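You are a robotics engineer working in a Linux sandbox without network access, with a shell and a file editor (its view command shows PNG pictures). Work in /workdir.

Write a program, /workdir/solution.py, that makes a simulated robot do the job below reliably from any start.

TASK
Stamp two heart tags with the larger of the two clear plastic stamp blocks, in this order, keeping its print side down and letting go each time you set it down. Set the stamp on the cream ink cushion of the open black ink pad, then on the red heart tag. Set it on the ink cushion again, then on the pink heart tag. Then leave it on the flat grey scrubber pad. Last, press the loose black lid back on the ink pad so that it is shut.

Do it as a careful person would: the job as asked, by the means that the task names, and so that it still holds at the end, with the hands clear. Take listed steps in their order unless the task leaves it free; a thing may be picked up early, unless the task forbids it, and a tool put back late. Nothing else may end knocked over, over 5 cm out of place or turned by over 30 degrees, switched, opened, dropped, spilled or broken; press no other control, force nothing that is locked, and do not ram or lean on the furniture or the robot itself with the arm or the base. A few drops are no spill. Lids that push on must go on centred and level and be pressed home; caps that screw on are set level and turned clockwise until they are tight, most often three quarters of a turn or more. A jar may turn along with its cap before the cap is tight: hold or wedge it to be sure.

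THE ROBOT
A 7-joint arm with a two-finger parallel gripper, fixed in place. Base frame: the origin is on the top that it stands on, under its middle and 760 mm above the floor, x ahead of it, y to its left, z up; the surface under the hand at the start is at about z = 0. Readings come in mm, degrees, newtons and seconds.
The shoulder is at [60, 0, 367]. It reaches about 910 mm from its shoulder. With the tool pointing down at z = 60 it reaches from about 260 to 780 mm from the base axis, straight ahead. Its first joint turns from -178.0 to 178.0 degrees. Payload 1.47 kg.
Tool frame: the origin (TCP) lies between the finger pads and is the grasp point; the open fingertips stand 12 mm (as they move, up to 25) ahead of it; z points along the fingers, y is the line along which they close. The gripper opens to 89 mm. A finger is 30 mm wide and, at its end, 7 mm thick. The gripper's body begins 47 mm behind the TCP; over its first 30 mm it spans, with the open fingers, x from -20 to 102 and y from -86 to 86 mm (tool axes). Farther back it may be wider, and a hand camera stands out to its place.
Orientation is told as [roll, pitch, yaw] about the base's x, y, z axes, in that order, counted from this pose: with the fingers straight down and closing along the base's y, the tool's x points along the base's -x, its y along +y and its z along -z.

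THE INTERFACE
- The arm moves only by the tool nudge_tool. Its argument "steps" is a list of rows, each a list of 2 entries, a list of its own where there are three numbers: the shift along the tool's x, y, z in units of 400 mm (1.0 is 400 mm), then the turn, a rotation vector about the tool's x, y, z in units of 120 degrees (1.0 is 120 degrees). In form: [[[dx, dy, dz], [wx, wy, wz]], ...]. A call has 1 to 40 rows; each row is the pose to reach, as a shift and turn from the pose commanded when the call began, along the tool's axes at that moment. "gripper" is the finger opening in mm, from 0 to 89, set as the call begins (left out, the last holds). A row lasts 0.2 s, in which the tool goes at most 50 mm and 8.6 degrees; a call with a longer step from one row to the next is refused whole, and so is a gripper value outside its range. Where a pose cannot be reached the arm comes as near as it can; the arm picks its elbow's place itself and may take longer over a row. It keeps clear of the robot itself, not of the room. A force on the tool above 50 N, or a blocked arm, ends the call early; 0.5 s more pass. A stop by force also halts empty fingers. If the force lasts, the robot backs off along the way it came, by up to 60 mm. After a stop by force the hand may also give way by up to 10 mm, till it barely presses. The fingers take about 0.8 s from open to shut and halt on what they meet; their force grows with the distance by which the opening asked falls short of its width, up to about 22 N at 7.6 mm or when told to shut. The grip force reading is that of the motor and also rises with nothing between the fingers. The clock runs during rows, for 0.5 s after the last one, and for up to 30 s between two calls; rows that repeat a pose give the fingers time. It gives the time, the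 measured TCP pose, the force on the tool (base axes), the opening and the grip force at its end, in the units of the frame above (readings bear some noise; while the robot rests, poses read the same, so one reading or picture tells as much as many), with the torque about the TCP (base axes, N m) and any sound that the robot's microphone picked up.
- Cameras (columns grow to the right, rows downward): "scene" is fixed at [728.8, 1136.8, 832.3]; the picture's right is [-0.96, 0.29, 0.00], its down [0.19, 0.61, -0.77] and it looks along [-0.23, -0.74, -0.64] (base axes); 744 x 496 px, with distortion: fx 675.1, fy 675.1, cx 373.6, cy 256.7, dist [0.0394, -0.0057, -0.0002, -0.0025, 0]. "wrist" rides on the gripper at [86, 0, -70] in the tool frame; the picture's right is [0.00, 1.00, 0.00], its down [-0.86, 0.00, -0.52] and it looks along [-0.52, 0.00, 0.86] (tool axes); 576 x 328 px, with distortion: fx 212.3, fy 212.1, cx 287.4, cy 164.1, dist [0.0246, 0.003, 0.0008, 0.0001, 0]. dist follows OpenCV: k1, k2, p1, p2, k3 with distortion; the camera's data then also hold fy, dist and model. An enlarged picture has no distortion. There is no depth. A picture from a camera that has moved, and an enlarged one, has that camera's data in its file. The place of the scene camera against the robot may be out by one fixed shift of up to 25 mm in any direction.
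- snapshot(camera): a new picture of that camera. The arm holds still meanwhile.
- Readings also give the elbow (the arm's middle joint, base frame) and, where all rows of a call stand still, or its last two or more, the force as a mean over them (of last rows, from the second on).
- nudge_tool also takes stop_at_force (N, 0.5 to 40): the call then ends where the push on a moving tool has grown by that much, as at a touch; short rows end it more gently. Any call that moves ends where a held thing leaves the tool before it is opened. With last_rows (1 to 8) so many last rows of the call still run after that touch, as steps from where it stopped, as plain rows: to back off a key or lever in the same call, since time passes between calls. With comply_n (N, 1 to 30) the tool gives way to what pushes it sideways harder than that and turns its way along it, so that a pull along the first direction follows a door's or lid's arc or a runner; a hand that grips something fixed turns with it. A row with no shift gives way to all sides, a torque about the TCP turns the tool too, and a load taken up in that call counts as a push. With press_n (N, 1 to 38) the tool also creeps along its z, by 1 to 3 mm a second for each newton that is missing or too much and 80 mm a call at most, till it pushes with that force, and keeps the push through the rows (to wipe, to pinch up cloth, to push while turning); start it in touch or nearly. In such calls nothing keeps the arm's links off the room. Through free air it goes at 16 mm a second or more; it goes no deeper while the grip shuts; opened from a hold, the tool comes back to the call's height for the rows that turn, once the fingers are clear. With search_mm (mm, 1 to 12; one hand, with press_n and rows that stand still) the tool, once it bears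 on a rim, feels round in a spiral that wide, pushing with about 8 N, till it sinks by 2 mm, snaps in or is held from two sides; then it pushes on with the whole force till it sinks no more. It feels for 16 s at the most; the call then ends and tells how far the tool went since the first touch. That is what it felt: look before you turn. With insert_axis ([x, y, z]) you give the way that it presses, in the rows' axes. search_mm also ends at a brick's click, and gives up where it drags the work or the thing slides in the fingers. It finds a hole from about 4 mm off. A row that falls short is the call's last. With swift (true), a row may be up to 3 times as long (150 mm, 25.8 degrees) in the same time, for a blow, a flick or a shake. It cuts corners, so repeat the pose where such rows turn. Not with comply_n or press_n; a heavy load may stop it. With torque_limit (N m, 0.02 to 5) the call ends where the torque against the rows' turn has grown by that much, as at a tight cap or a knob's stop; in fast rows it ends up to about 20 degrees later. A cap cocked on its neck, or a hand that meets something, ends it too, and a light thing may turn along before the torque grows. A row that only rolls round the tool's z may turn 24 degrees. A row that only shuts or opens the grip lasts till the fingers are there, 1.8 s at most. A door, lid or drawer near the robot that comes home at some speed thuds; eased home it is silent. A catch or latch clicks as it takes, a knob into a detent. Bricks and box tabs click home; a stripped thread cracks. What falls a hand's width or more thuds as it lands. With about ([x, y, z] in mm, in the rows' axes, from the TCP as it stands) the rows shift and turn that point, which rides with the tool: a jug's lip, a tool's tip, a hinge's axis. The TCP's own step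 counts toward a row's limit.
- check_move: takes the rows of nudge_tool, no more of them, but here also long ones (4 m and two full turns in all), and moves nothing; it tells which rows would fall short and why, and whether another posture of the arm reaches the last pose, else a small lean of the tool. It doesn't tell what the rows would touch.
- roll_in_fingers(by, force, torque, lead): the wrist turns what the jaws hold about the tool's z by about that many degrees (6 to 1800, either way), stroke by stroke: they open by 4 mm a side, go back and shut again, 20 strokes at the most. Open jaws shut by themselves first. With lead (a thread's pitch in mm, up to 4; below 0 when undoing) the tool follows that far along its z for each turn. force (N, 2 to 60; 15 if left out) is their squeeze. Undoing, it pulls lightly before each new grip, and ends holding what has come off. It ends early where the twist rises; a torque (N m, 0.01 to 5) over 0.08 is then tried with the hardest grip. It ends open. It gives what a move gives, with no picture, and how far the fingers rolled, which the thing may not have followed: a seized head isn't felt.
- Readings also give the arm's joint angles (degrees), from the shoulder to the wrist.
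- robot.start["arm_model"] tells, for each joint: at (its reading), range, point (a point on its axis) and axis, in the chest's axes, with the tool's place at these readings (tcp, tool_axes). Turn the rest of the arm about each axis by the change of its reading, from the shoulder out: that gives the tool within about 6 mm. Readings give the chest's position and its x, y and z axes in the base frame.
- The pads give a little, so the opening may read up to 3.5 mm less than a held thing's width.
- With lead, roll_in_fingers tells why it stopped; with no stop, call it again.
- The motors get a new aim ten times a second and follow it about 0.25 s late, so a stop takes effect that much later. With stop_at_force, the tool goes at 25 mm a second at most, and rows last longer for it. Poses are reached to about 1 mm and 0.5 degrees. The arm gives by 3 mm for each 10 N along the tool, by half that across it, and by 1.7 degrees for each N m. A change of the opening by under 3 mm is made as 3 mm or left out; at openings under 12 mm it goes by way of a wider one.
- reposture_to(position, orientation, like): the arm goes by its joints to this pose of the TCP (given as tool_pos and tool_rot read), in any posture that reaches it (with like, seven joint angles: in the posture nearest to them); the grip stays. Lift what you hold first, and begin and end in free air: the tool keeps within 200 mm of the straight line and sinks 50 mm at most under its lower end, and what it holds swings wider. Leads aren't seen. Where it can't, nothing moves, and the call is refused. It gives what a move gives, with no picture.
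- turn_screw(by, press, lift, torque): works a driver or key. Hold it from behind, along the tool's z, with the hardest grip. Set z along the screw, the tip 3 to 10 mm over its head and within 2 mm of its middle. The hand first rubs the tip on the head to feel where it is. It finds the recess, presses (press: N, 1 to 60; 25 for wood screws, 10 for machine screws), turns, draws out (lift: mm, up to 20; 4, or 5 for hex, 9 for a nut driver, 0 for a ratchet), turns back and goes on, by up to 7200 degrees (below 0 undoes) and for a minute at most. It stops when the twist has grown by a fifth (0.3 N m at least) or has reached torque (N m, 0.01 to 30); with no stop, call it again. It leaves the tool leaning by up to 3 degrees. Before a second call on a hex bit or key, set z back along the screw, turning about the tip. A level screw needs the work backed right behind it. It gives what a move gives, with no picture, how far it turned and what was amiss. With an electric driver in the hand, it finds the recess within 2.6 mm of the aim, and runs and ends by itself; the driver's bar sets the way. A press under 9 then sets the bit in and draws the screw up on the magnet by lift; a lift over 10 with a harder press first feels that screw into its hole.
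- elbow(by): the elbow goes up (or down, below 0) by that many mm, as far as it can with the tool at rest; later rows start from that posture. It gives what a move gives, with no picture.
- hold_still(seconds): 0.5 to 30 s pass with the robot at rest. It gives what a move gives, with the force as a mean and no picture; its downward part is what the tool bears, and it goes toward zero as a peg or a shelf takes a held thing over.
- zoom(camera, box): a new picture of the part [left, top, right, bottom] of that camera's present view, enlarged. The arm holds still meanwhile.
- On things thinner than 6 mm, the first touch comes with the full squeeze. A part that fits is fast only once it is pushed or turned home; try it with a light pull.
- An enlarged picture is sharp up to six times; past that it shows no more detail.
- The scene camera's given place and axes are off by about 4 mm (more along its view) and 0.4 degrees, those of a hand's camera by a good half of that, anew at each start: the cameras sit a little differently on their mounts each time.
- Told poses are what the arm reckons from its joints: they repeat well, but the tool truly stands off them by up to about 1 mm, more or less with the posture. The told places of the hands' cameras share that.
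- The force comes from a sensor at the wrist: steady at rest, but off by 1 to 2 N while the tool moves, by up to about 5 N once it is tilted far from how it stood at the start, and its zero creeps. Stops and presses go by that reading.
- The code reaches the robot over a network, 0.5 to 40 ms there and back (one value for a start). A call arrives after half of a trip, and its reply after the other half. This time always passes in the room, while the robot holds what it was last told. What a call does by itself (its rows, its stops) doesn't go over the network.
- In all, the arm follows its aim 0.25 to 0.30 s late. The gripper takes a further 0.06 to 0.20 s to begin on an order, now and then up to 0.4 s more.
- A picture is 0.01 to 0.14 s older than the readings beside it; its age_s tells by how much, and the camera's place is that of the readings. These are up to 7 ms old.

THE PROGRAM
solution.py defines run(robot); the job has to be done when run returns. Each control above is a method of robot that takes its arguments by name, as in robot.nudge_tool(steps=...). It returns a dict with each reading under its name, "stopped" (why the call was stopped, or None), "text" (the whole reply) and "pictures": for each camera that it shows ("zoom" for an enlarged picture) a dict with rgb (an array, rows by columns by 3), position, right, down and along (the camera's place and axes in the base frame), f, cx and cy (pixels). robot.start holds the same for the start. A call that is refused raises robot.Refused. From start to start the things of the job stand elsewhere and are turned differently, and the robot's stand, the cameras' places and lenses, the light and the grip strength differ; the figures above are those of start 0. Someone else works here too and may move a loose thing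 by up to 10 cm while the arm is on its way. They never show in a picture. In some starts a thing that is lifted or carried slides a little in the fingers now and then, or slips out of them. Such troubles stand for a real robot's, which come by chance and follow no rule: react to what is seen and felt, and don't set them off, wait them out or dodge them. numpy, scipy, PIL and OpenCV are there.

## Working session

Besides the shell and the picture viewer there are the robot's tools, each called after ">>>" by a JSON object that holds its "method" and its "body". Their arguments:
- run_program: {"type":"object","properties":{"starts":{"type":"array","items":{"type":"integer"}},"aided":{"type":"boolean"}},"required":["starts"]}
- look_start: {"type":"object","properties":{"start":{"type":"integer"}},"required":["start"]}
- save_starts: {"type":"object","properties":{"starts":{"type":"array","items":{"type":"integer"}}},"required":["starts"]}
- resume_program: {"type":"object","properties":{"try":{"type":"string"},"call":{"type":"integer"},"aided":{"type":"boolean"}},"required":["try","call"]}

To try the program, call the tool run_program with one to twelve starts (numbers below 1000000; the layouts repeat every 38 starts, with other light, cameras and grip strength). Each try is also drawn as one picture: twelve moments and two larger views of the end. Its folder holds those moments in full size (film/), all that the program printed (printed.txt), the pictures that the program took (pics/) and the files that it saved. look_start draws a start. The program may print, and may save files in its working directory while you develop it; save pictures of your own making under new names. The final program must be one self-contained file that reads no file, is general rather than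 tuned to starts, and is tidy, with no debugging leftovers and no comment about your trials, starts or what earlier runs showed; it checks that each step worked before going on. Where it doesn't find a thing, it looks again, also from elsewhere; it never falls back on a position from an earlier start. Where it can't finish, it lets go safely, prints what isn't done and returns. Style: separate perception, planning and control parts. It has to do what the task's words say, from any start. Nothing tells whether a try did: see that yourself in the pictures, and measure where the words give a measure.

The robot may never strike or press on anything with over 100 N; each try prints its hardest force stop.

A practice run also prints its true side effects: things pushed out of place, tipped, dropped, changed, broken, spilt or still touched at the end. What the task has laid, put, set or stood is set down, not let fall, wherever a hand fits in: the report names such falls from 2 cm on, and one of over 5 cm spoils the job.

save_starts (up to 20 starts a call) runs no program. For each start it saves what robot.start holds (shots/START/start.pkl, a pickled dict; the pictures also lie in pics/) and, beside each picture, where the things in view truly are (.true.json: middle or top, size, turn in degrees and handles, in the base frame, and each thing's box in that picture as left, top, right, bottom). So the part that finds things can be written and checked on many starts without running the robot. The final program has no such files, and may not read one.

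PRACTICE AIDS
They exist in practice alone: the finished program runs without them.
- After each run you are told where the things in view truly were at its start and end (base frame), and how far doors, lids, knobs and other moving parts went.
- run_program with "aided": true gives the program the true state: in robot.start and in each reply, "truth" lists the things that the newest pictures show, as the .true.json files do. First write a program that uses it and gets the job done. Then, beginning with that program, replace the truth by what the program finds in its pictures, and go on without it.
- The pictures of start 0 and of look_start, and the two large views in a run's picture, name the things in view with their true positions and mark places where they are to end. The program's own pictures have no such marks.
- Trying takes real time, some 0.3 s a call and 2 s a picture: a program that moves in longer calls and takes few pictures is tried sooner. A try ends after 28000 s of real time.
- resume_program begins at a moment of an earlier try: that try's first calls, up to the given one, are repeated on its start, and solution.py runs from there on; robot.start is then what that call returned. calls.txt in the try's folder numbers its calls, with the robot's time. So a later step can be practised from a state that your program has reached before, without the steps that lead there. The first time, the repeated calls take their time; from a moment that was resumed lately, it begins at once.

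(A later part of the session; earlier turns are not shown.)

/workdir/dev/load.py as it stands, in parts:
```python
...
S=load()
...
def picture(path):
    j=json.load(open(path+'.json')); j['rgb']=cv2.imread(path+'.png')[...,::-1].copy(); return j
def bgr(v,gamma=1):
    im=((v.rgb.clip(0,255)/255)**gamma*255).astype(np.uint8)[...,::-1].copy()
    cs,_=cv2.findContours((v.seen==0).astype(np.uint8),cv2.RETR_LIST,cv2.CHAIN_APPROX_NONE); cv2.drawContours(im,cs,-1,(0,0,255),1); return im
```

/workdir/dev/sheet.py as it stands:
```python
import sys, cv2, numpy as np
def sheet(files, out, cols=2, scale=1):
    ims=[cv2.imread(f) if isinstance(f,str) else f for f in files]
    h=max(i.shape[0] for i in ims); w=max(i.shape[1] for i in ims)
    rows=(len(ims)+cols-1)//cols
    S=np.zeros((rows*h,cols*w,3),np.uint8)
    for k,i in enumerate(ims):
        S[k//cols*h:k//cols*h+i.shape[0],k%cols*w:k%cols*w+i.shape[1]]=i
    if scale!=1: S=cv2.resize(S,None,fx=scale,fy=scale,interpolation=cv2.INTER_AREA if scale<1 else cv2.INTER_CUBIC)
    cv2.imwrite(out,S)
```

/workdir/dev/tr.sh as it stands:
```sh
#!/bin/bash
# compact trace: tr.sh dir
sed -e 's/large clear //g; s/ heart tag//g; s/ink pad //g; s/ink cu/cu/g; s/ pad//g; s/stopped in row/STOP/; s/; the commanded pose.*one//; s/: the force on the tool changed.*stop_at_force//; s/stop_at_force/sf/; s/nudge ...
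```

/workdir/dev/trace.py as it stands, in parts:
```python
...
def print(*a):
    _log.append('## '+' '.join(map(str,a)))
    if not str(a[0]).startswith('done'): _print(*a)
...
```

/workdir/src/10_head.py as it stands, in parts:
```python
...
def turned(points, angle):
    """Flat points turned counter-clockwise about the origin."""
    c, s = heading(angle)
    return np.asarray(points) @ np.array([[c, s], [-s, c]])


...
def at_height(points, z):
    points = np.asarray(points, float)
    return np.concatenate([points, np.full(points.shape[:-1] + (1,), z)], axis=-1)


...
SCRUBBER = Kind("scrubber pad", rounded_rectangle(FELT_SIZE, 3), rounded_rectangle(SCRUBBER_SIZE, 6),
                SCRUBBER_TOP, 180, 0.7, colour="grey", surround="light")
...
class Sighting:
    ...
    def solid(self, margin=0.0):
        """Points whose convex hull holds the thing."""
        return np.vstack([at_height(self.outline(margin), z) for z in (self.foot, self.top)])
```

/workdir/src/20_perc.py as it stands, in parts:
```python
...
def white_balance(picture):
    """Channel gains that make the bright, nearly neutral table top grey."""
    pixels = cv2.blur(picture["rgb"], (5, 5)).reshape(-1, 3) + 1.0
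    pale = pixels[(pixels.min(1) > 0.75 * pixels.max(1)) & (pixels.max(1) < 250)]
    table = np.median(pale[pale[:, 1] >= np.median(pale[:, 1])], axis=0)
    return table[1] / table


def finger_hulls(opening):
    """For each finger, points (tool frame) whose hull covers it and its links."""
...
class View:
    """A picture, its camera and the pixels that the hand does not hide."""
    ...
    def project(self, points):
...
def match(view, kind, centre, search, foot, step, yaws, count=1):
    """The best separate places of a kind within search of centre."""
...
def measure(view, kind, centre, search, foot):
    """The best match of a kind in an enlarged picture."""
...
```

>>> {"method": "run_program", "body": {"starts": [1,39,18,19,20,22,23,25]}}

```text
start 1: the program ran to its end; ended at 222 s after 181 calls; force stops 0; side effects: none; picture: runs/010_start1/film.png
truly, at the start (base frame, mm): large clear stamp middle [403.0, 112.0, 10.0], turned -131.0 degrees; watermark ink pad middle [445.0, 442.0, 7.0], turned 56.0 degrees; heart tag middle [607.0, -33.0, 3.0], turned -114.0 degrees; heart tag middle [467.0, 183.0, 3.0], turned -135.0 degrees; stamp scrubber middle [323.0, 326.0, 7.0], turned -60.0 degrees; ink pad lid middle [219.0, 106.0, 6.0], turned -135.0 degrees
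truly, at the end (base frame, mm): large clear stamp middle [268.0, 271.0, 21.0], turned -26.0 degrees; watermark ink pad middle [446.0, 443.0, 7.0], turned 56.0 degrees; heart tag middle [608.0, -32.0, 3.0], turned -115.0 degrees; heart tag middle [467.0, 183.0, 3.0], turned -135.0 degrees; stamp scrubber middle [265.0, 269.0, 7.0], turned -58.0 degrees; ink pad lid middle [446.0, 443.0, 12.0], turned -123.0 degrees; anti-static powder brush middle [679.0, 491.0, 15.0], turned -135.0 degrees; brush cap middle [702.0, 442.0, 11.0], turned -136.0 degrees; left powder box latch middle [664.0, 255.0, 51.0], turned to -0.0 degrees (shut 0.0, open 100.0); powder box lid middle [635.0, 167.0, 55.0], turned -108.0 degrees; embossing powder box middle [635.0, 167.0, 29.0], turned -108.0 degrees; teaspoon middle [735.0, 311.0, 7.0], turned -43.0 degrees; powder tray middle [802.0, 357.0, 10.0], turned -49.0 degrees; right powder box latch middle [606.0, 79.0, 51.0], turned to -0.0 degrees (shut 0.0, open 100.0)
truly, parts that move: right powder box latch turns from 0 (shut) to 100 (open) degrees: -0 at the start, -0 to -0 on the way, -0 at the end; heat tool switch turns from 0 (shut) to -22 (open) degrees: -0 at the start, -0 to -0 on the way, -0 at the end; wire stand turns from 0 (shut) to 62 (open) degrees: -0 at the start, -0 to -0 on the way, -0 at the end; left powder box latch turns from 0 (shut) to 100 (open) degrees: -0 at the start, -0 to -0 on the way, -0 at the end; tweezer arm turns from 0 (shut) to 4 (open) degrees: -0 at the start, -0 to -0 on the way, -0 at the end
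  attempt 1: the move was stopped: stopped in row 16: the held thing left the tool; the commanded pose is now the measured one
  attempt 1: the stamp stands 17 mm off the middle of the scrubber pad

start 39: the program ran to its end; ended at 182 s after 146 calls; force stops 0; side effects: none; picture: runs/010_start39/film.png
truly, at the start (base frame, mm): large clear stamp middle [403.0, 112.0, 10.0], turned -131.0 degrees; watermark ink pad middle [445.0, 442.0, 7.0], turned 56.0 degrees; heart tag middle [607.0, -33.0, 3.0], turned -114.0 degrees; heart tag middle [467.0, 183.0, 3.0], turned -135.0 degrees; stamp scrubber middle [323.0, 326.0, 7.0], turned -60.0 degrees; right powder box latch middle [606.0, 79.0, 51.0], turned to -0.0 degrees (shut 0.0, open 100.0); heat tool switch middle [425.0, -39.0, 32.0], turned to -0.0 degrees (shut 0.0, open -22.0); craft mat middle [566.0, 0.0, 2.0], turned -135.0 degrees; heat tool middle [433.0, -79.0, 32.0], turned -35.0 degrees; powder box lid middle [635.0, 167.0, 55.0], turned -108.0 degrees; wire stand middle [487.0, -117.0, 13.0], turned to -0.0 degrees (shut 0.0, open 62.0); embossing powder box middle [635.0, 167.0, 29.0], turned -108.0 degrees; cross-lock tweezers middle [401.0, -175.0, 10.0], turned -51.0 degrees; heart tag middle [658.0, -164.0, 3.0], turned -126.0 degrees; left powder box latch middle [664.0, 255.0, 51.0], turned to -0.0 degrees (shut 0.0, open 100.0); tweezer arm middle [383.0, -167.0, 8.0], turned to -0.0 degrees (shut 0.0, open 4.0)
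truly, at the end (base frame, mm): large clear stamp middle [322.0, 328.0, 21.0], turned -46.0 degrees; watermark ink pad middle [445.0, 443.0, 7.0], turned 57.0 degrees; heart tag middle [607.0, -33.0, 3.0], turned -114.0 degrees; heart tag middle [467.0, 183.0, 3.0], turned -135.0 degrees; stamp scrubber middle [323.0, 326.0, 7.0], turned -60.0 degrees; ink pad lid middle [445.0, 443.0, 12.0], turned -124.0 degrees; anti-static powder brush middle [679.0, 491.0, 15.0], turned -135.0 degrees; left powder box latch middle [664.0, 255.0, 51.0], turned to -0.0 degrees (shut 0.0, open 100.0); powder box lid middle [635.0, 167.0, 55.0], turned -108.0 degrees; embossing powder box middle [635.0, 167.0, 29.0], turned -108.0 degrees; right powder box latch middle [606.0, 79.0, 51.0], turned to -0.0 degrees (shut 0.0, open 100.0)
truly, parts that move: right powder box latch turns from 0 (shut) to 100 (open) degrees: -0 at the start, -0 to -0 on the way, -0 at the end; heat tool switch turns from 0 (shut) to -22 (open) degrees: -0 at the start, -0 to -0 on the way, -0 at the end; wire stand turns from 0 (shut) to 62 (open) degrees: -0 at the start, -0 to -0 on the way, -0 at the end; left powder box latch turns from 0 (shut) to 100 (open) degrees: -0 at the start, -0 to -0 on the way, -0 at the end; tweezer arm turns from 0 (shut) to 4 (open) degrees: -0 at the start, -0 to -0 on the way, -0 at the end

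start 18: the program ran to its end; ended at 178 s after 130 calls; force stops 0; side effects: none; picture: runs/010_start18/film.png
truly, at the start (base frame, mm): large clear stamp middle [598.0, 105.0, 10.0], turned -43.0 degrees; watermark ink pad middle [572.0, 442.0, 7.0], turned -147.0 degrees; heart tag middle [678.0, 38.0, 3.0], turned -114.0 degrees; heart tag middle [538.0, 254.0, 3.0], turned -135.0 degrees; stamp scrubber middle [372.0, 355.0, 7.0], turned 155.0 degrees; heat tool middle [504.0, -8.0, 32.0], turned -35.0 degrees; heat tool switch middle [496.0, 32.0, 32.0], turned to -0.0 degrees (shut 0.0, open -22.0); wire stand middle [557.0, -46.0, 13.0], turned to -0.0 degrees (shut 0.0, open 62.0); cross-lock tweezers middle [471.0, -104.0, 10.0], turned -51.0 degrees; tweezer arm middle [454.0, -96.0, 8.0], turned to -0.0 degrees (shut 0.0, open 4.0); craft mat middle [636.0, 71.0, 2.0], turned -135.0 degrees; right powder box latch middle [676.0, 150.0, 51.0], turned to -0.0 degrees (shut 0.0, open 100.0); gift tag middle [608.0, -205.0, 3.0], turned -143.0 degrees; gift tag middle [559.0, -233.0, 3.0], turned -129.0 degrees; ink pad lid middle [290.0, 177.0, 6.0], turned -135.0 degrees; heat tool cord middle [364.0, -227.0, 8.0]
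truly, at the end (base frame, mm): large clear stamp middle [374.0, 355.0, 21.0], turned -93.0 degrees; watermark ink pad middle [572.0, 443.0, 7.0], turned -147.0 degrees; heart tag middle [678.0, 38.0, 3.0], turned -114.0 degrees; heart tag middle [538.0, 254.0, 3.0], turned -135.0 degrees; stamp scrubber middle [372.0, 355.0, 7.0], turned 155.0 degrees; ink pad lid middle [572.0, 443.0, 12.0], turned -147.0 degrees; left powder box latch middle [735.0, 326.0, 51.0], turned to -0.0 degrees (shut 0.0, open 100.0); brush cap middle [773.0, 513.0, 11.0], turned -136.0 degrees; anti-static powder brush middle [750.0, 562.0, 15.0], turned -135.0 degrees; powder box lid middle [706.0, 238.0, 55.0], turned -108.0 degrees; embossing powder box middle [706.0, 238.0, 29.0], turned -108.0 degrees; right powder box latch middle [676.0, 150.0, 51.0], turned to -0.0 degrees (shut 0.0, open 100.0); powder tray middle [873.0, 428.0, 10.0], turned -49.0 degrees; craft mat middle [636.0, 71.0, 2.0], turned -135.0 degrees; heat tool switch middle [496.0, 32.0, 32.0], turned to -0.0 degrees (shut 0.0, open -22.0); scrap paper middle [986.0, 527.0, 0.0], its own corners [[966.0, 615.0, 0.0], [896.0, 537.0, 0.0], [1006.0, 438.0, 0.0], [1076.0, 516.0, 0.0]], 100% lying open
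truly, parts that move: heat tool switch turns from 0 (shut) to -22 (open) degrees: -0 at the start, -0 to -0 on the way, -0 at the end; wire stand turns from 0 (shut) to 62 (open) degrees: -0 at the start, -0 to -0 on the way, -0 at the end; tweezer arm turns from 0 (shut) to 4 (open) degrees: -0 at the start, -0 to -0 on the way, -0 at the end; right powder box latch turns from 0 (shut) to 100 (open) degrees: -0 at the start, -0 to -0 on the way, -0 at the end; left powder box latch turns from 0 (shut) to 100 (open) degrees: -0 at the start, -0 to -0 on the way, -0 at the end

start 19: the program ran to its end; ended at 165 s after 138 calls; force stops 0; side effects: none; picture: runs/010_start19/film.png
truly, at the start (base frame, mm): large clear stamp middle [438.0, 146.0, 10.0], turned -84.0 degrees; watermark ink pad middle [503.0, 328.0, 7.0], turned -153.0 degrees; heart tag middle [643.0, 2.0, 3.0], turned -114.0 degrees; heart tag middle [502.0, 218.0, 3.0], turned -135.0 degrees; stamp scrubber middle [457.0, 474.0, 7.0], turned -130.0 degrees; heat tool switch middle [460.0, -3.0, 32.0], turned to -0.0 degrees (shut 0.0, open -22.0); heat tool middle [468.0, -43.0, 32.0], turned -35.0 degrees; right powder box latch middle [641.0, 115.0, 51.0], turned to -0.0 degrees (shut 0.0, open 100.0); craft mat middle [601.0, 35.0, 2.0], turned -135.0 degrees; wire stand middle [522.0, -81.0, 13.0], turned to -0.0 degrees (shut 0.0, open 62.0); powder box lid middle [670.0, 203.0, 55.0], turned -108.0 degrees; cross-lock tweezers middle [436.0, -140.0, 10.0], turned -51.0 degrees; tweezer arm middle [419.0, -132.0, 8.0], turned to -0.0 degrees (shut 0.0, open 4.0); embossing powder box middle [670.0, 203.0, 29.0], turned -108.0 degrees; heart tag middle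 [693.0, -128.0, 3.0], turned -126.0 degrees; round tag middle [785.0, -43.0, 3.0], turned -105.0 degrees
truly, at the end (base frame, mm): large clear stamp middle [458.0, 476.0, 21.0], turned -48.0 degrees; watermark ink pad middle [504.0, 329.0, 7.0], turned -153.0 degrees; heart tag middle [643.0, 2.0, 3.0], turned -114.0 degrees; heart tag middle [502.0, 218.0, 3.0], turned -135.0 degrees; stamp scrubber middle [457.0, 474.0, 7.0], turned -130.0 degrees; ink pad lid middle [504.0, 329.0, 12.0], turned -153.0 degrees; left powder box latch middle [699.0, 291.0, 51.0], turned to -0.0 degrees (shut 0.0, open 100.0); powder box lid middle [670.0, 203.0, 55.0], turned -108.0 degrees; embossing powder box middle [670.0, 203.0, 29.0], turned -108.0 degrees; right powder box latch middle [641.0, 115.0, 51.0], turned to -0.0 degrees (shut 0.0, open 100.0); brush cap middle [737.0, 477.0, 11.0], turned -136.0 degrees; teaspoon middle [771.0, 346.0, 7.0], turned -43.0 degrees; anti-static powder brush middle [715.0, 526.0, 15.0], turned -135.0 degrees; craft mat middle [601.0, 35.0, 2.0], turned -135.0 degrees; heat tool switch middle [460.0, -3.0, 32.0], turned to -0.0 degrees (shut 0.0, open -22.0); powder tray middle [838.0, 392.0, 10.0], turned -49.0 degrees
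truly, parts that move: heat tool switch turns from 0 (shut) to -22 (open) degrees: -0 at the start, -0 to -0 on the way, -0 at the end; right powder box latch turns from 0 (shut) to 100 (open) degrees: -0 at the start, -0 to -0 on the way, -0 at the end; wire stand turns from 0 (shut) to 62 (open) degrees: -0 at the start, -0 to -0 on the way, -0 at the end; tweezer arm turns from 0 (shut) to 4 (open) degrees: -0 at the start, -0 to -0 on the way, -0 at the end; left powder box latch turns from 0 (shut) to 100 (open) degrees: -0 at the start, -0 to -0 on the way, -0 at the end

start 20: the program ran to its end; ended at 175 s after 141 calls; force stops 0; side effects: none; picture: runs/010_start20/film.png
truly, at the start (base frame, mm): large clear stamp middle [443.0, 145.0, 10.0], turned 159.0 degrees; watermark ink pad middle [515.0, 460.0, 7.0], turned -138.0 degrees; heart tag middle [643.0, 2.0, 3.0], turned -114.0 degrees; heart tag middle [502.0, 218.0, 3.0], turned -135.0 degrees; stamp scrubber middle [293.0, 304.0, 7.0], turned -75.0 degrees; ink pad lid middle [255.0, 141.0, 6.0], turned -135.0 degrees
truly, at the end (base frame, mm): large clear stamp middle [295.0, 305.0, 21.0], turned -165.0 degrees; watermark ink pad middle [516.0, 461.0, 7.0], turned -138.0 degrees; heart tag middle [643.0, 2.0, 3.0], turned -114.0 degrees; stamp scrubber middle [293.0, 304.0, 7.0], turned -75.0 degrees; ink pad lid middle [516.0, 461.0, 12.0], turned -138.0 degrees; anti-static powder brush middle [715.0, 527.0, 15.0], turned -135.0 degrees; brush cap middle [737.0, 477.0, 11.0], turned -136.0 degrees; left powder box latch middle [699.0, 291.0, 51.0], turned to -0.0 degrees (shut 0.0, open 100.0); powder box lid middle [670.0, 203.0, 55.0], turned -108.0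 degrees; embossing powder box middle [670.0, 203.0, 29.0], turned -108.0 degrees; teaspoon middle [771.0, 347.0, 7.0], turned -43.0 degrees; powder tray middle [838.0, 393.0, 10.0], turned -49.0 degrees; right powder box latch middle [641.0, 115.0, 51.0], turned to -0.0 degrees (shut 0.0, open 100.0)
truly, parts that move: heat tool switch turns from 0 (shut) to -22 (open) degrees: -0 at the start, -0 to -0 on the way, -0 at the end; right powder box latch turns from 0 (shut) to 100 (open) degrees: -0 at the start, -0 to -0 on the way, -0 at the end; wire stand turns from 0 (shut) to 62 (open) degrees: -0 at the start, -0 to -0 on the way, -0 at the end; tweezer arm turns from 0 (shut) to 4 (open) degrees: -0 at the start, -0 to -0 on the way, -0 at the end; left powder box latch turns from 0 (shut) to 100 (open) degrees: -0 at the start, -0 to -0 on the way, -0 at the end

start 22: the program ran to its end; ended at 173 s after 128 calls; force stops 0; side effects: none; picture: runs/010_start22/film.png
truly, at the start (base frame, mm): large clear stamp middle [521.0, 168.0, 10.0], turned 167.0 degrees; watermark ink pad middle [432.0, 506.0, 7.0], turned 5.0 degrees; heart tag middle [678.0, 38.0, 3.0], turned -114.0 degrees; heart tag middle [538.0, 253.0, 3.0], turned -135.0 degrees; stamp scrubber middle [332.0, 380.0, 7.0], turned -47.0 degrees; ink pad lid middle [290.0, 177.0, 6.0], turned -135.0 degrees; heat tool switch middle [496.0, 32.0, 32.0], turned to -0.0 degrees (shut 0.0, open -22.0); heat tool middle [504.0, -8.0, 32.0], turned -35.0 degrees; right powder box latch middle [676.0, 150.0, 51.0], turned to -0.0 degrees (shut 0.0, open 100.0); powder box lid middle [706.0, 238.0, 55.0], turned -108.0 degrees; craft mat middle [636.0, 71.0, 2.0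], turned -135.0 degrees; embossing powder box middle [706.0, 238.0, 29.0], turned -108.0 degrees; wire stand middle [557.0, -46.0, 13.0], turned to -0.0 degrees (shut 0.0, open 62.0); left powder box latch middle [735.0, 326.0, 51.0], turned to -0.0 degrees (shut 0.0, open 100.0); cross-lock tweezers middle [471.0, -104.0, 10.0], turned -51.0 degrees; tweezer arm middle [454.0, -96.0, 8.0], turned to -0.0 degrees (shut 0.0, open 4.0)
truly, at the end (base frame, mm): large clear stamp middle [334.0, 382.0, 21.0], turned -158.0 degrees; watermark ink pad middle [433.0, 506.0, 7.0], turned 6.0 degrees; heart tag middle [678.0, 38.0, 3.0], turned -114.0 degrees; heart tag middle [538.0, 253.0, 3.0], turned -135.0 degrees; stamp scrubber middle [332.0, 380.0, 7.0], turned -47.0 degrees; ink pad lid middle [433.0, 506.0, 12.0], turned -175.0 degrees; anti-static powder brush middle [750.0, 562.0, 15.0], turned -135.0 degrees; left powder box latch middle [735.0, 326.0, 51.0], turned to -0.0 degrees (shut 0.0, open 100.0); brush cap middle [773.0, 512.0, 11.0], turned -136.0 degrees; powder box lid middle [706.0, 238.0, 55.0], turned -108.0 degrees; embossing powder box middle [706.0, 238.0, 29.0], turned -108.0 degrees; teaspoon middle [806.0, 382.0, 7.0], turned -43.0 degrees; right powder box latch middle [676.0, 150.0, 51.0], turned to -0.0 degrees (shut 0.0, open 100.0)
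truly, parts that move: heat tool switch turns from 0 (shut) to -22 (open) degrees: -0 at the start, -0 to -0 on the way, -0 at the end; right powder box latch turns from 0 (shut) to 100 (open) degrees: -0 at the start, -0 to -0 on the way, -0 at the end; wire stand turns from 0 (shut) to 62 (open) degrees: -0 at the start, -0 to -0 on the way, -0 at the end; left powder box latch turns from 0 (shut) to 100 (open) degrees: -0 at the start, -0 to -0 on the way, -0 at the end; tweezer arm turns from 0 (shut) to 4 (open) degrees: -0 at the start, -0 to -0 on the way, -0 at the end

start 23: the program ran to its end; ended at 191 s after 161 calls; force stops 0; side effects: none; picture: runs/010_start23/film.png
truly, at the start (base frame, mm): large clear stamp middle [488.0, 133.0, 10.0], turned -142.0 degrees; watermark ink pad middle [475.0, 448.0, 7.0], turned 29.0 degrees; heart tag middle [643.0, 2.0, 3.0], turned -114.0 degrees; heart tag middle [502.0, 218.0, 3.0], turned -135.0 degrees; stamp scrubber middle [374.0, 302.0, 7.0], turned 39.0 degrees; ink pad lid middle [255.0, 141.0, 6.0], turned -135.0 degrees
truly, at the end (base frame, mm): large clear stamp middle [375.0, 304.0, 21.0], turned -143.0 degrees; watermark ink pad middle [476.0, 449.0, 7.0], turned 29.0 degrees; heart tag middle [643.0, 3.0, 3.0], turned -114.0 degrees; heart tag middle [502.0, 218.0, 3.0], turned -135.0 degrees; stamp scrubber middle [374.0, 302.0, 7.0], turned 39.0 degrees; ink pad lid middle [476.0, 449.0, 12.0], turned -152.0 degrees; left powder box latch middle [699.0, 291.0, 51.0], turned to -0.0 degrees (shut 0.0, open 100.0); powder box lid middle [670.0, 203.0, 55.0], turned -108.0 degrees; embossing powder box middle [670.0, 203.0, 29.0], turned -108.0 degrees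; teaspoon middle [771.0, 347.0, 7.0], turned -43.0 degrees; right powder box latch middle [641.0, 115.0, 51.0], turned to -0.0 degrees (shut 0.0, open 100.0); powder tray middle [838.0, 393.0, 10.0], turned -49.0 degrees
truly, parts that move: heat tool switch turns from 0 (shut) to -22 (open) degrees: -0 at the start, -0 to -0 on the way, -0 at the end; right powder box latch turns from 0 (shut) to 100 (open) degrees: -0 at the start, -0 to -0 on the way, -0 at the end; wire stand turns from 0 (shut) to 62 (open) degrees: -0 at the start, -0 to -0 on the way, -0 at the end; tweezer arm turns from 0 (shut) to 4 (open) degrees: -0 at the start, -0 to -0 on the way, -0 at the end; left powder box latch turns from 0 (shut) to 100 (open) degrees: -0 at the start, -0 to -0 on the way, -0 at the end
  attempt 1: the fingers missed the large clear stamp

start 25: the program ran to its end; ended at 174 s after 125 calls; force stops 0; side effects: none; picture: runs/010_start25/film.png
truly, at the start (base frame, mm): large clear stamp middle [550.0, 96.0, 10.0], turned 35.0 degrees; watermark ink pad middle [481.0, 494.0, 7.0], turned 38.0 degrees; heart tag middle [643.0, 2.0, 3.0], turned -114.0 degrees; heart tag middle [502.0, 218.0, 3.0], turned -135.0 degrees; stamp scrubber middle [346.0, 337.0, 7.0], turned -113.0 degrees; heat tool middle [468.0, -43.0, 32.0], turned -35.0 degrees; heat tool switch middle [460.0, -3.0, 32.0], turned to -0.0 degrees (shut 0.0, open -22.0); wire stand middle [522.0, -81.0, 13.0], turned to -0.0 degrees (shut 0.0, open 62.0); cross-lock tweezers middle [436.0, -139.0, 10.0], turned -51.0 degrees; tweezer arm middle [419.0, -131.0, 8.0], turned to -0.0 degrees (shut 0.0, open 4.0); craft mat middle [601.0, 35.0, 2.0], turned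 -135.0 degrees; gift tag middle [573.0, -240.0, 3.0], turned -143.0 degrees; gift tag middle [523.0, -269.0, 3.0], turned -129.0 degrees; right powder box latch middle [641.0, 115.0, 51.0], turned to -0.0 degrees (shut 0.0, open 100.0); heat tool cord middle [328.0, -263.0, 8.0]; heart tag middle [693.0, -128.0, 3.0], turned -126.0 degrees
truly, at the end (base frame, mm): large clear stamp middle [348.0, 338.0, 21.0], turned 74.0 degrees; watermark ink pad middle [482.0, 495.0, 7.0], turned 38.0 degrees; heart tag middle [502.0, 218.0, 3.0], turned -135.0 degrees; stamp scrubber middle [346.0, 337.0, 7.0], turned -113.0 degrees; ink pad lid middle [482.0, 495.0, 12.0], turned -142.0 degrees; anti-static powder brush middle [715.0, 527.0, 15.0], turned -135.0 degrees; brush cap middle [737.0, 477.0, 11.0], turned -136.0 degrees; left powder box latch middle [699.0, 291.0, 51.0], turned to -0.0 degrees (shut 0.0, open 100.0); powder box lid middle [670.0, 203.0, 55.0], turned -108.0 degrees; embossing powder box middle [670.0, 203.0, 29.0], turned -108.0 degrees; teaspoon middle [771.0, 347.0, 7.0], turned -43.0 degrees; powder tray middle [838.0, 393.0, 10.0], turned -49.0 degrees
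truly, parts that move: heat tool switch turns from 0 (shut) to -22 (open) degrees: -0 at the start, -0 to -0 on the way, -0 at the end; wire stand turns from 0 (shut) to 62 (open) degrees: -0 at the start, -0 to -0 on the way, -0 at the end; tweezer arm turns from 0 (shut) to 4 (open) degrees: -0 at the start, -0 to -0 on the way, -0 at the end; right powder box latch turns from 0 (shut) to 100 (open) degrees: -0 at the start, -0 to -0 on the way, -0 at the end; left powder box latch turns from 0 (shut) to 100 (open) degrees: -0 at the start, -0 to -0 on the way, -0 at the end
```

```bash
cd /workdir && dev/tr.sh 010_start1 150 | grep -A32 'done: set the stamp on the pink' | cut -c1-140; echo; dev/tr.sh 010_start23 150 | grep -B6 -A8 'attempt' | cut -c1-140; echo; grep -h 'measure.* 40.00' runs/010_*/trace.txt | sed 's/.*-> //; s/large clear //; s/ink pad //' | awk '{print $1,$NF}' | sed 's/\[[0-9.]* / /' | sort | uniq -c | tr '\n' ';' | sed 's/  */ /g'
```

```text
## done: set the stamp on the pink
 plan_grasp stamp[465.2 183.4 f3.3 y32.2 s0.79] scrubber[320.1 329.4 f0.0 y120.0 s0.97] -> [465.2 183.4 26.6 9.7 0.0]
121 t147.0 rows3 -> [464.9 182.9 97.3] [0.2 0.3 -170.5] F[0.0 0.1 0.0] g78.0/0 J[8 21 14 134 -13 25 24] 
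 measure stamp [465.2 183.4] 20.00 3.30 -> stamp[465.2 182.8 f3.3 y33.4 s0.79]
123 t148.5 rows4 -> [465.0 183.1 60.8] [0.0 -0.2 -169.3] F[-0.2 0.3 0.0] g78.0/0 J[10 27 12 132 -15 20 25] 
124 t149.7 rows3 -> [465.5 183.0 47.4] [0.2 0.2 -168.8] F[-0.2 0.2 -0.1] g78.0/0 J[11 30 10 132 -17 18 26] 
125 t151.5 rows4 {'sf': 6.0} -> [465.5 182.4 26.1] [-0.2 0.4 -168.8] F[-0.1 0.1 0.2] g78.0/0 J[12 33 8 131 -18 15 26] 
 measure stamp [465.2 182.8] 40.00 3.30 -> stamp[464.6 182.8 f3.3 y32.2 s0.71]
127 t153.6 rows5 {'gripper': 50.0} -> [465.5 182.4 26.3] [-0.2 0.4 -168.8] F[-0.2 0.3 0.8] g60.0/25 J[12 33 9 131 -18 15 26] 
128 t156.9 rows13 -> [320.8 330.1 53.8] [-0.1 0.1 -141.5] F[-0.2 0.1 -0.2] g60.0/26 J[31 27 16 137 -24 18 31] 
 measure scrubber [320.1 329.4] 20.00 0.00 -> scrubber[301.2 317.1 f0.0 y155.5 s0.35]
 measure scrubber [245.1 305.4] 20.00 0.00 -> scrubber[246.0 304.5 f0.0 y121.5 s0.67]
 measure scrubber [287.1 230.4] 20.00 0.00 -> scrubber[287.1 252.9 f0.0 y21.5 s0.55]
133 t159.6 rows7 -> [383.1 380.2 53.3] [0.0 0.6 -141.4] F[-0.2 0.1 -0.5] g60.0/25 J[31 36 16 120 -23 25 27] 
 measure scrubber [320.1 329.4] 20.00 0.00 -> scrubber[299.7 320.1 f0.0 y61.5 s0.42]
 measure scrubber [287.1 281.4] 20.00 0.00 -> scrubber[288.0 282.6 f0.0 y123.0 s0.79]
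137 t162.8 rows10 -> [287.9 282.2 52.6] [0.0 0.3 -140.0] F[0.1 0.2 -0.4] g60.0/25 J[31 21 14 148 -27 11 31] 
 measure scrubber [288.0 282.6] 20.00 0.00 -> scrubber[280.5 278.1 f0.0 y124.5 s0.70]
139 t164.2 rows3 -> [281.3 278.3 52.8] [0.0 0.4 -139.6] F[0.0 0.2 -0.4] g60.0/25 J[31 20 13 150 -28 10 32] 
140 t166.2 rows19 {'sf': 3.0} -> [281.5 278.1 43.5] [-0.1 0.4 -139.6] F[-0.1 0.5 0.6] g60.0/25 J[33 22 11 149 -29 8 33] STOP 7: the force on
141 t168.1 rows5 {'gripper': 78.0} -> [280.3 278.6 43.6] [-0.1 0.4 -139.6] F[0.1 0.3 0.2] g78.0/0 J[34 22 11 149 -29 8 33] 
142 t169.7 rows5 -> [280.1 278.2 113.2] [-0.1 0.4 -139.6] F[0.1 0.0 -0.1] g78.0/0 J[20 7 29 152 -10 20 18] 
 measure stamp [281.4 278.0] 20.00 14.00 -> stamp[281.4 278.0 f14.0 y18.4 s0.81]
 measure scrubber [280.5 278.1] 20.00 0.00 -> scrubber[266.4 270.0 f0.0 y121.5 s0.94]
## attempt 1: the stamp stands 17 mm off the middle of the scrubber
145 t171.8 rows5 {'gripper': 89.0} -> [280.2 278.3 113.1] [-0.1 0.4 -139.6] F[0.1 0.1 0.0] g88.7/0 J[20 7 29 152 -10 20 18] 
146 t172.6 rows1 -> [280.5 278.0 135.5] [-0.1 0.4 -139.6] F[-0.1 0.1 -0.1] g88.7/0 J[19 1 31 153 -2 24 12] 
147 t174.4 rows5 {'gripper': 78.0} -> [280.4 278.0 135.4] [-0.1 0.4 -139.6] F[-0.1 0.1 0.0] g78.0/0 J[19 1 31 153 -2 24 13] 
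 plan_grasp stamp[281.4 278.0 f14.0 y18.4 s0.81] scrubber[266.4 270.0 f0.0 y121.5 s0.94] -> [281.4 278.0 37.3 40.9 0.0]
148 t175.7 rows3 -> [281.5 278.4 107.0] [0.2 -0.1 -139.1] F[0.0 0.4 0.2] g78.0/0 J[20 9 28 152 -13 20 20] 
 measure stamp [281.4 278.0] 20.00 14.00 -> stamp[281.4 278.0 f14.0 y18.4 s0.80]
150 t177.2 rows4 -> [282.1 278.0 72.7] [0.2 -0.1 -139.1] F[0.0 0.1 0.0] g78.0/0 J[25 16 21 150 -24 14 28] 
151 t178.4 rows3 -> [281.1 277.8 56.6] [0.0 0.0 -139.3] F[0.1 0.3 0.1] g78.0/0 J[28 20 16 150 -29 11 32] 

35 t32.7 rows22 -> [485.8 135.5 97.4] [-0.1 0.0 -165.3] F[-0.1 0.1 0.0] g78.0/0 J[17 21 0 133 0 25 3] 
 measure stamp [485.3 136.1] 20.00 3.00 -> stamp[487.1 132.5 f3.0 y37.5 s0.78]
37 t34.1 rows4 -> [486.9 132.3 61.1] [-0.1 0.0 -164.8] F[-0.2 -0.2 0.2] g78.0/0 J[16 27 0 132 0 20 2] 
38 t35.2 rows3 -> [487.2 132.6 46.0] [0.3 0.2 -165.2] F[-0.2 -0.2 0.0] g78.0/0 J[17 29 0 132 0 17 3] 
39 t36.9 rows3 {'sf': 6.0} -> [486.4 133.0 26.4] [0.3 0.2 -165.2] F[-0.1 -0.2 0.3] g78.0/0 J[17 33 0 131 0 15 3] 
41 t39.0 rows5 {'gripper': 50.0} -> [487.1 132.7 26.3] [-0.1 -0.1 -165.2] F[-0.3 -0.1 0.2] g49.9/0 J[16 33 0 131 0 15 2] 
## attempt 1: the fingers missed the stamp
42 t40.9 rows5 {'gripper': 89.0} -> [487.1 132.8 26.3] [-0.1 -0.1 -165.2] F[0.0 -0.1 0.3] g88.8/0 J[16 33 0 131 0 15 2] 
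43 t42.4 rows5 -> [485.9 131.9 135.2] [-0.1 0.2 -165.2] F[-0.2 -0.2 -0.3] g88.8/0 J[16 15 0 134 0 30 2] 
44 t44.4 rows5 {'gripper': 78.0} -> [486.3 132.0 135.3] [-0.1 0.2 -165.2] F[0.2 0.0 0.0] g78.0/0 J[16 15 0 134 0 30 2] 
 plan_grasp stamp[487.1 132.5 f3.0 y37.5 s0.78] cushion[472.5 450.7 f0.0 y28.5 s0.80] -> [487.1 132.5 26.3 15.0 0.0]
45 t45.6 rows3 -> [487.2 132.8 96.3] [0.3 0.0 -164.7] F[-0.1 0.0 0.2] g78.0/0 J[16 21 0 133 -1 25 3] 
 measure stamp [487.1 62.5] 50.00 3.00 -> stamp[440.9 66.7 f3.0 y34.1 s0.41]
 measure stamp [557.1 132.5] 50.00 3.00 -> stamp[551.1 147.5 f3.0 y23.6 s0.41]
 measure stamp [487.1 202.5] 50.00 3.00 -> stamp[517.1 216.9 f3.0 y21.4 s0.41]

 1 lid s0.68]; 1 lid s0.69]; 2 lid s0.77]; 1 lid s0.78]; 2 lid s0.79]; 1 lid s0.82]; 1 stamp s0.25]; 1 stamp s0.56]; 1 stamp s0.59]; 4 stamp s0.61]; 2 stamp s0.63]; 4 stamp s0.64]; 3 stamp s0.65]; 2 stamp s0.66]; 2 stamp s0.67]; 5 stamp s0.69]; 5 stamp s0.70]; 2 stamp s0.71]; 1 stamp s0.72]; 2 stamp s0.73]; 2 stamp s0.74]; 2 stamp s0.75]; 1 stamp s0.77]; 1 stamp s0.78]; 1 stamp s0.80]; 1 stamp s0.81];
```

```bash
cd /workdir && grep -h -E 'measure +(scrubber|ink cushion)' runs/010_*/trace.txt | sed 's/.*-> //' | awk '{print $1,$NF}' | sed 's/\[.* / /' | sort | uniq -c | tr '\n' ';' | sed 's/  */ /g'; echo; python3 - <<'E'
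import sys; sys.path.insert(0,'dev')
from load import *
fs=sorted(glob.glob('runs/010_start1/pics/*_*.png')); fs=[f for f in fs if 'scene' not in f]
calls=[l.split()[0] for l in open('runs/010_start1/trace.txt') if l.strip().endswith(('zoom','snapshot'))]
print(len(fs),len(calls))
m=dict(zip(calls[::-1],fs[::-1]))
sel=[m[c] for c in ('129','130','134','135','136','138') if c in m]; print(sel)
sheet(sel,'/tmp/a.png',cols=2)
E
```

```text
 2 ink s0.60]; 1 ink s0.61]; 3 ink s0.64]; 2 ink s0.65]; 3 ink s0.67]; 5 ink s0.68]; 3 ink s0.69]; 2 ink s0.71]; 1 ink s0.72]; 2 ink s0.73]; 2 ink s0.74]; 1 ink s0.75]; 5 ink s0.76]; 1 ink s0.78]; 1 ink s0.80]; 2 ink s0.81]; 3 ink s0.82]; 1 ink s0.85]; 2 ink s0.86]; 2 ink s0.89]; 3 ink s0.91]; 1 ink s0.92]; 2 scrubber s0.35]; 1 scrubber s0.42]; 1 scrubber s0.49]; 1 scrubber s0.55]; 1 scrubber s0.56]; 1 scrubber s0.67]; 1 scrubber s0.69]; 2 scrubber s0.70]; 2 scrubber s0.72]; 1 scrubber s0.79]; 1 scrubber s0.87]; 1 scrubber s0.89]; 1 scrubber s0.90]; 2 scrubber s0.91]; 5 scrubber s0.93]; 3 scrubber s0.94]; 7 scrubber s0.95]; 2 scrubber s0.97]; 3 scrubber s0.98];
84 83
['runs/010_start1/pics/152_zoom.png', 'runs/010_start1/pics/153_wrist.png', 'runs/010_start1/pics/157_zoom.png', 'runs/010_start1/pics/158_wrist.png', 'runs/010_start1/pics/159_zoom.png', 'runs/010_start1/pics/161_zoom.png']
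```

View /tmp/a.png

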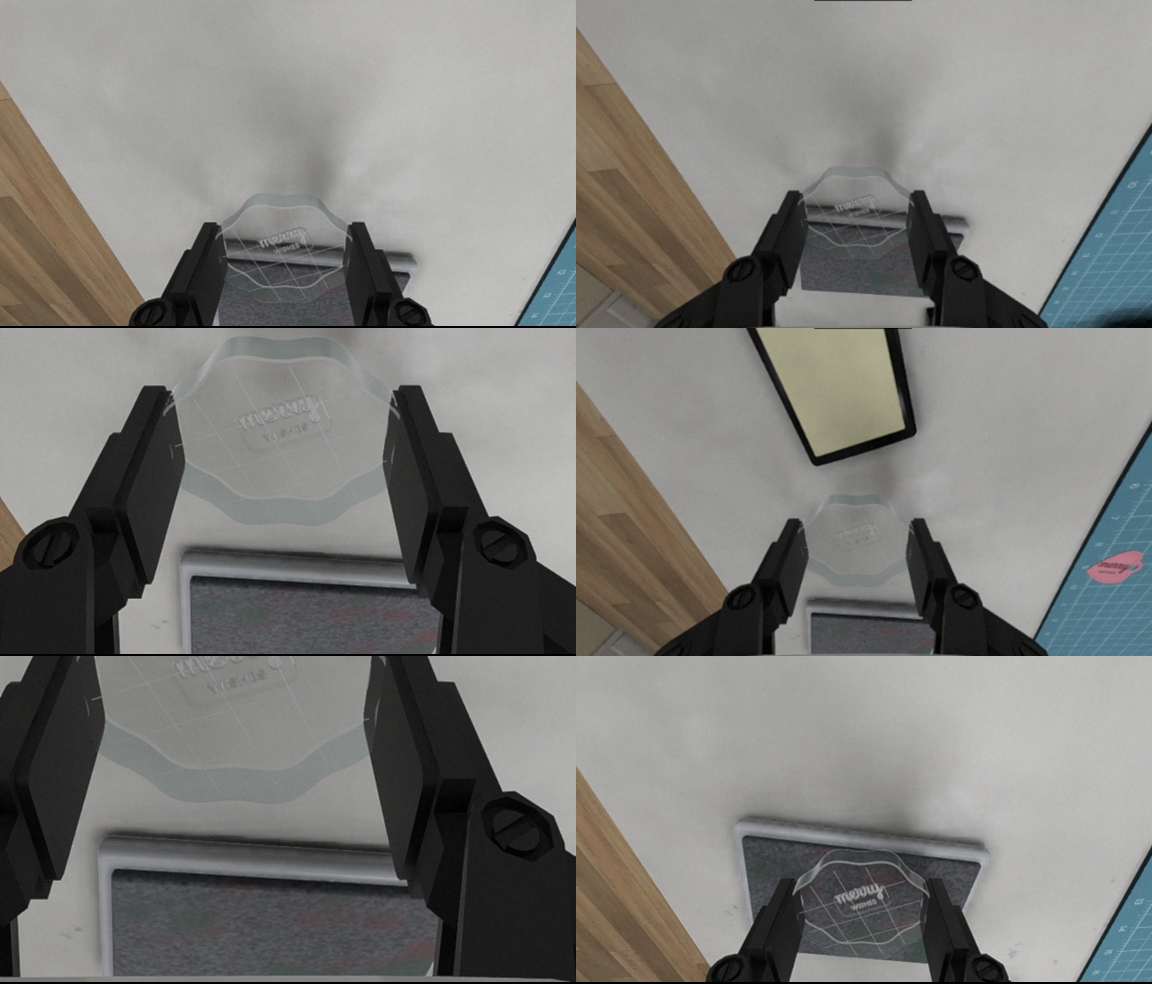

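```bash
cd /workdir && grep camera_shift runs/010_start1/trace.txt | sed 's/.*->//'; cat >> dev/load.py <<'E'
from scipy.spatial.transform import Rotation
import re
def replay(run):
    """views of a dev run by call number"""
    fs=sorted(f[:-4] for f in glob.glob(f'/workdir/runs/{run}/pics/*_*.png') if not f.split('/')[-1].startswith('000'))
    out={}; shift=np.zeros(3); gains=None; k=0
    for l in open(f'/workdir/runs/{run}/trace.txt'):
        x=re.search(r'^\d+ .*-> (\[.*?\]) (\[.*?\]) F.* g([\d.]+)/',l)
        if x: pos,rot,g=eval(x[1]),eval(x[2]),float(x[3])
        if 'camera_shift' in l: shift=shift+np.array(eval(l.split('->')[1])[0])
        if re.match(r'\d+ (zoom|snapshot)$',l):
            out[int(l.split()[0])]=(fs[k],np.array(pos),rot,g,shift); k+=1
    gains=S.white_balance(picture(fs[0]))
    def view(n,masked=()):
        f,pos,rot,g,shift=out[n]; R=Rotation.from_euler('xyz',rot,degrees=True).as_matrix()@S.TOOL_AT_ZERO
        return S.View(picture(f),R@shift,gains,[h@R.T+pos for h in S.finger_hulls(g)]+[t.solid(3) for t in masked])
    view.calls=out
    return view
def draw(v,im,pts,z,col=(0,255,0)):
    cv2.polylines(im,[np.round(v.project(S.at_height(pts,z))).astype(np.int32)],True,col,1); return im
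E
python3 - <<'E'
import sys; sys.path.insert(0,'dev')
from load import *
V=replay('010_start1'); ims=[]
for n in (138,136):
    v=V(n); im=bgr(v); draw(v,im,S.turned(S.SCRUBBER.face,122)+[265,269],14); ims.append(im)
    c=v.colours; ims.append((np.dstack([c['light'],c['grey'],c['grey']])*255*v.seen[...,None]).astype(np.uint8))
    for s in (20,45): print(S.measure(v,S.SCRUBBER,np.array([288,282.6]),s,0).xy,S.measure(v,S.SCRUBBER,np.array([288,282.6]),s,0).score)
sheet(ims,'/tmp/a.png')
E
```

```text
 ([2.5, 4.1, -3.4],0.18)
[280.5 278.1] 0.7044937610626221
[267.  270.6] 0.8595118522644043
[288.  282.6] 0.7943220734596252
[288.  282.6] 0.7943220734596252
```

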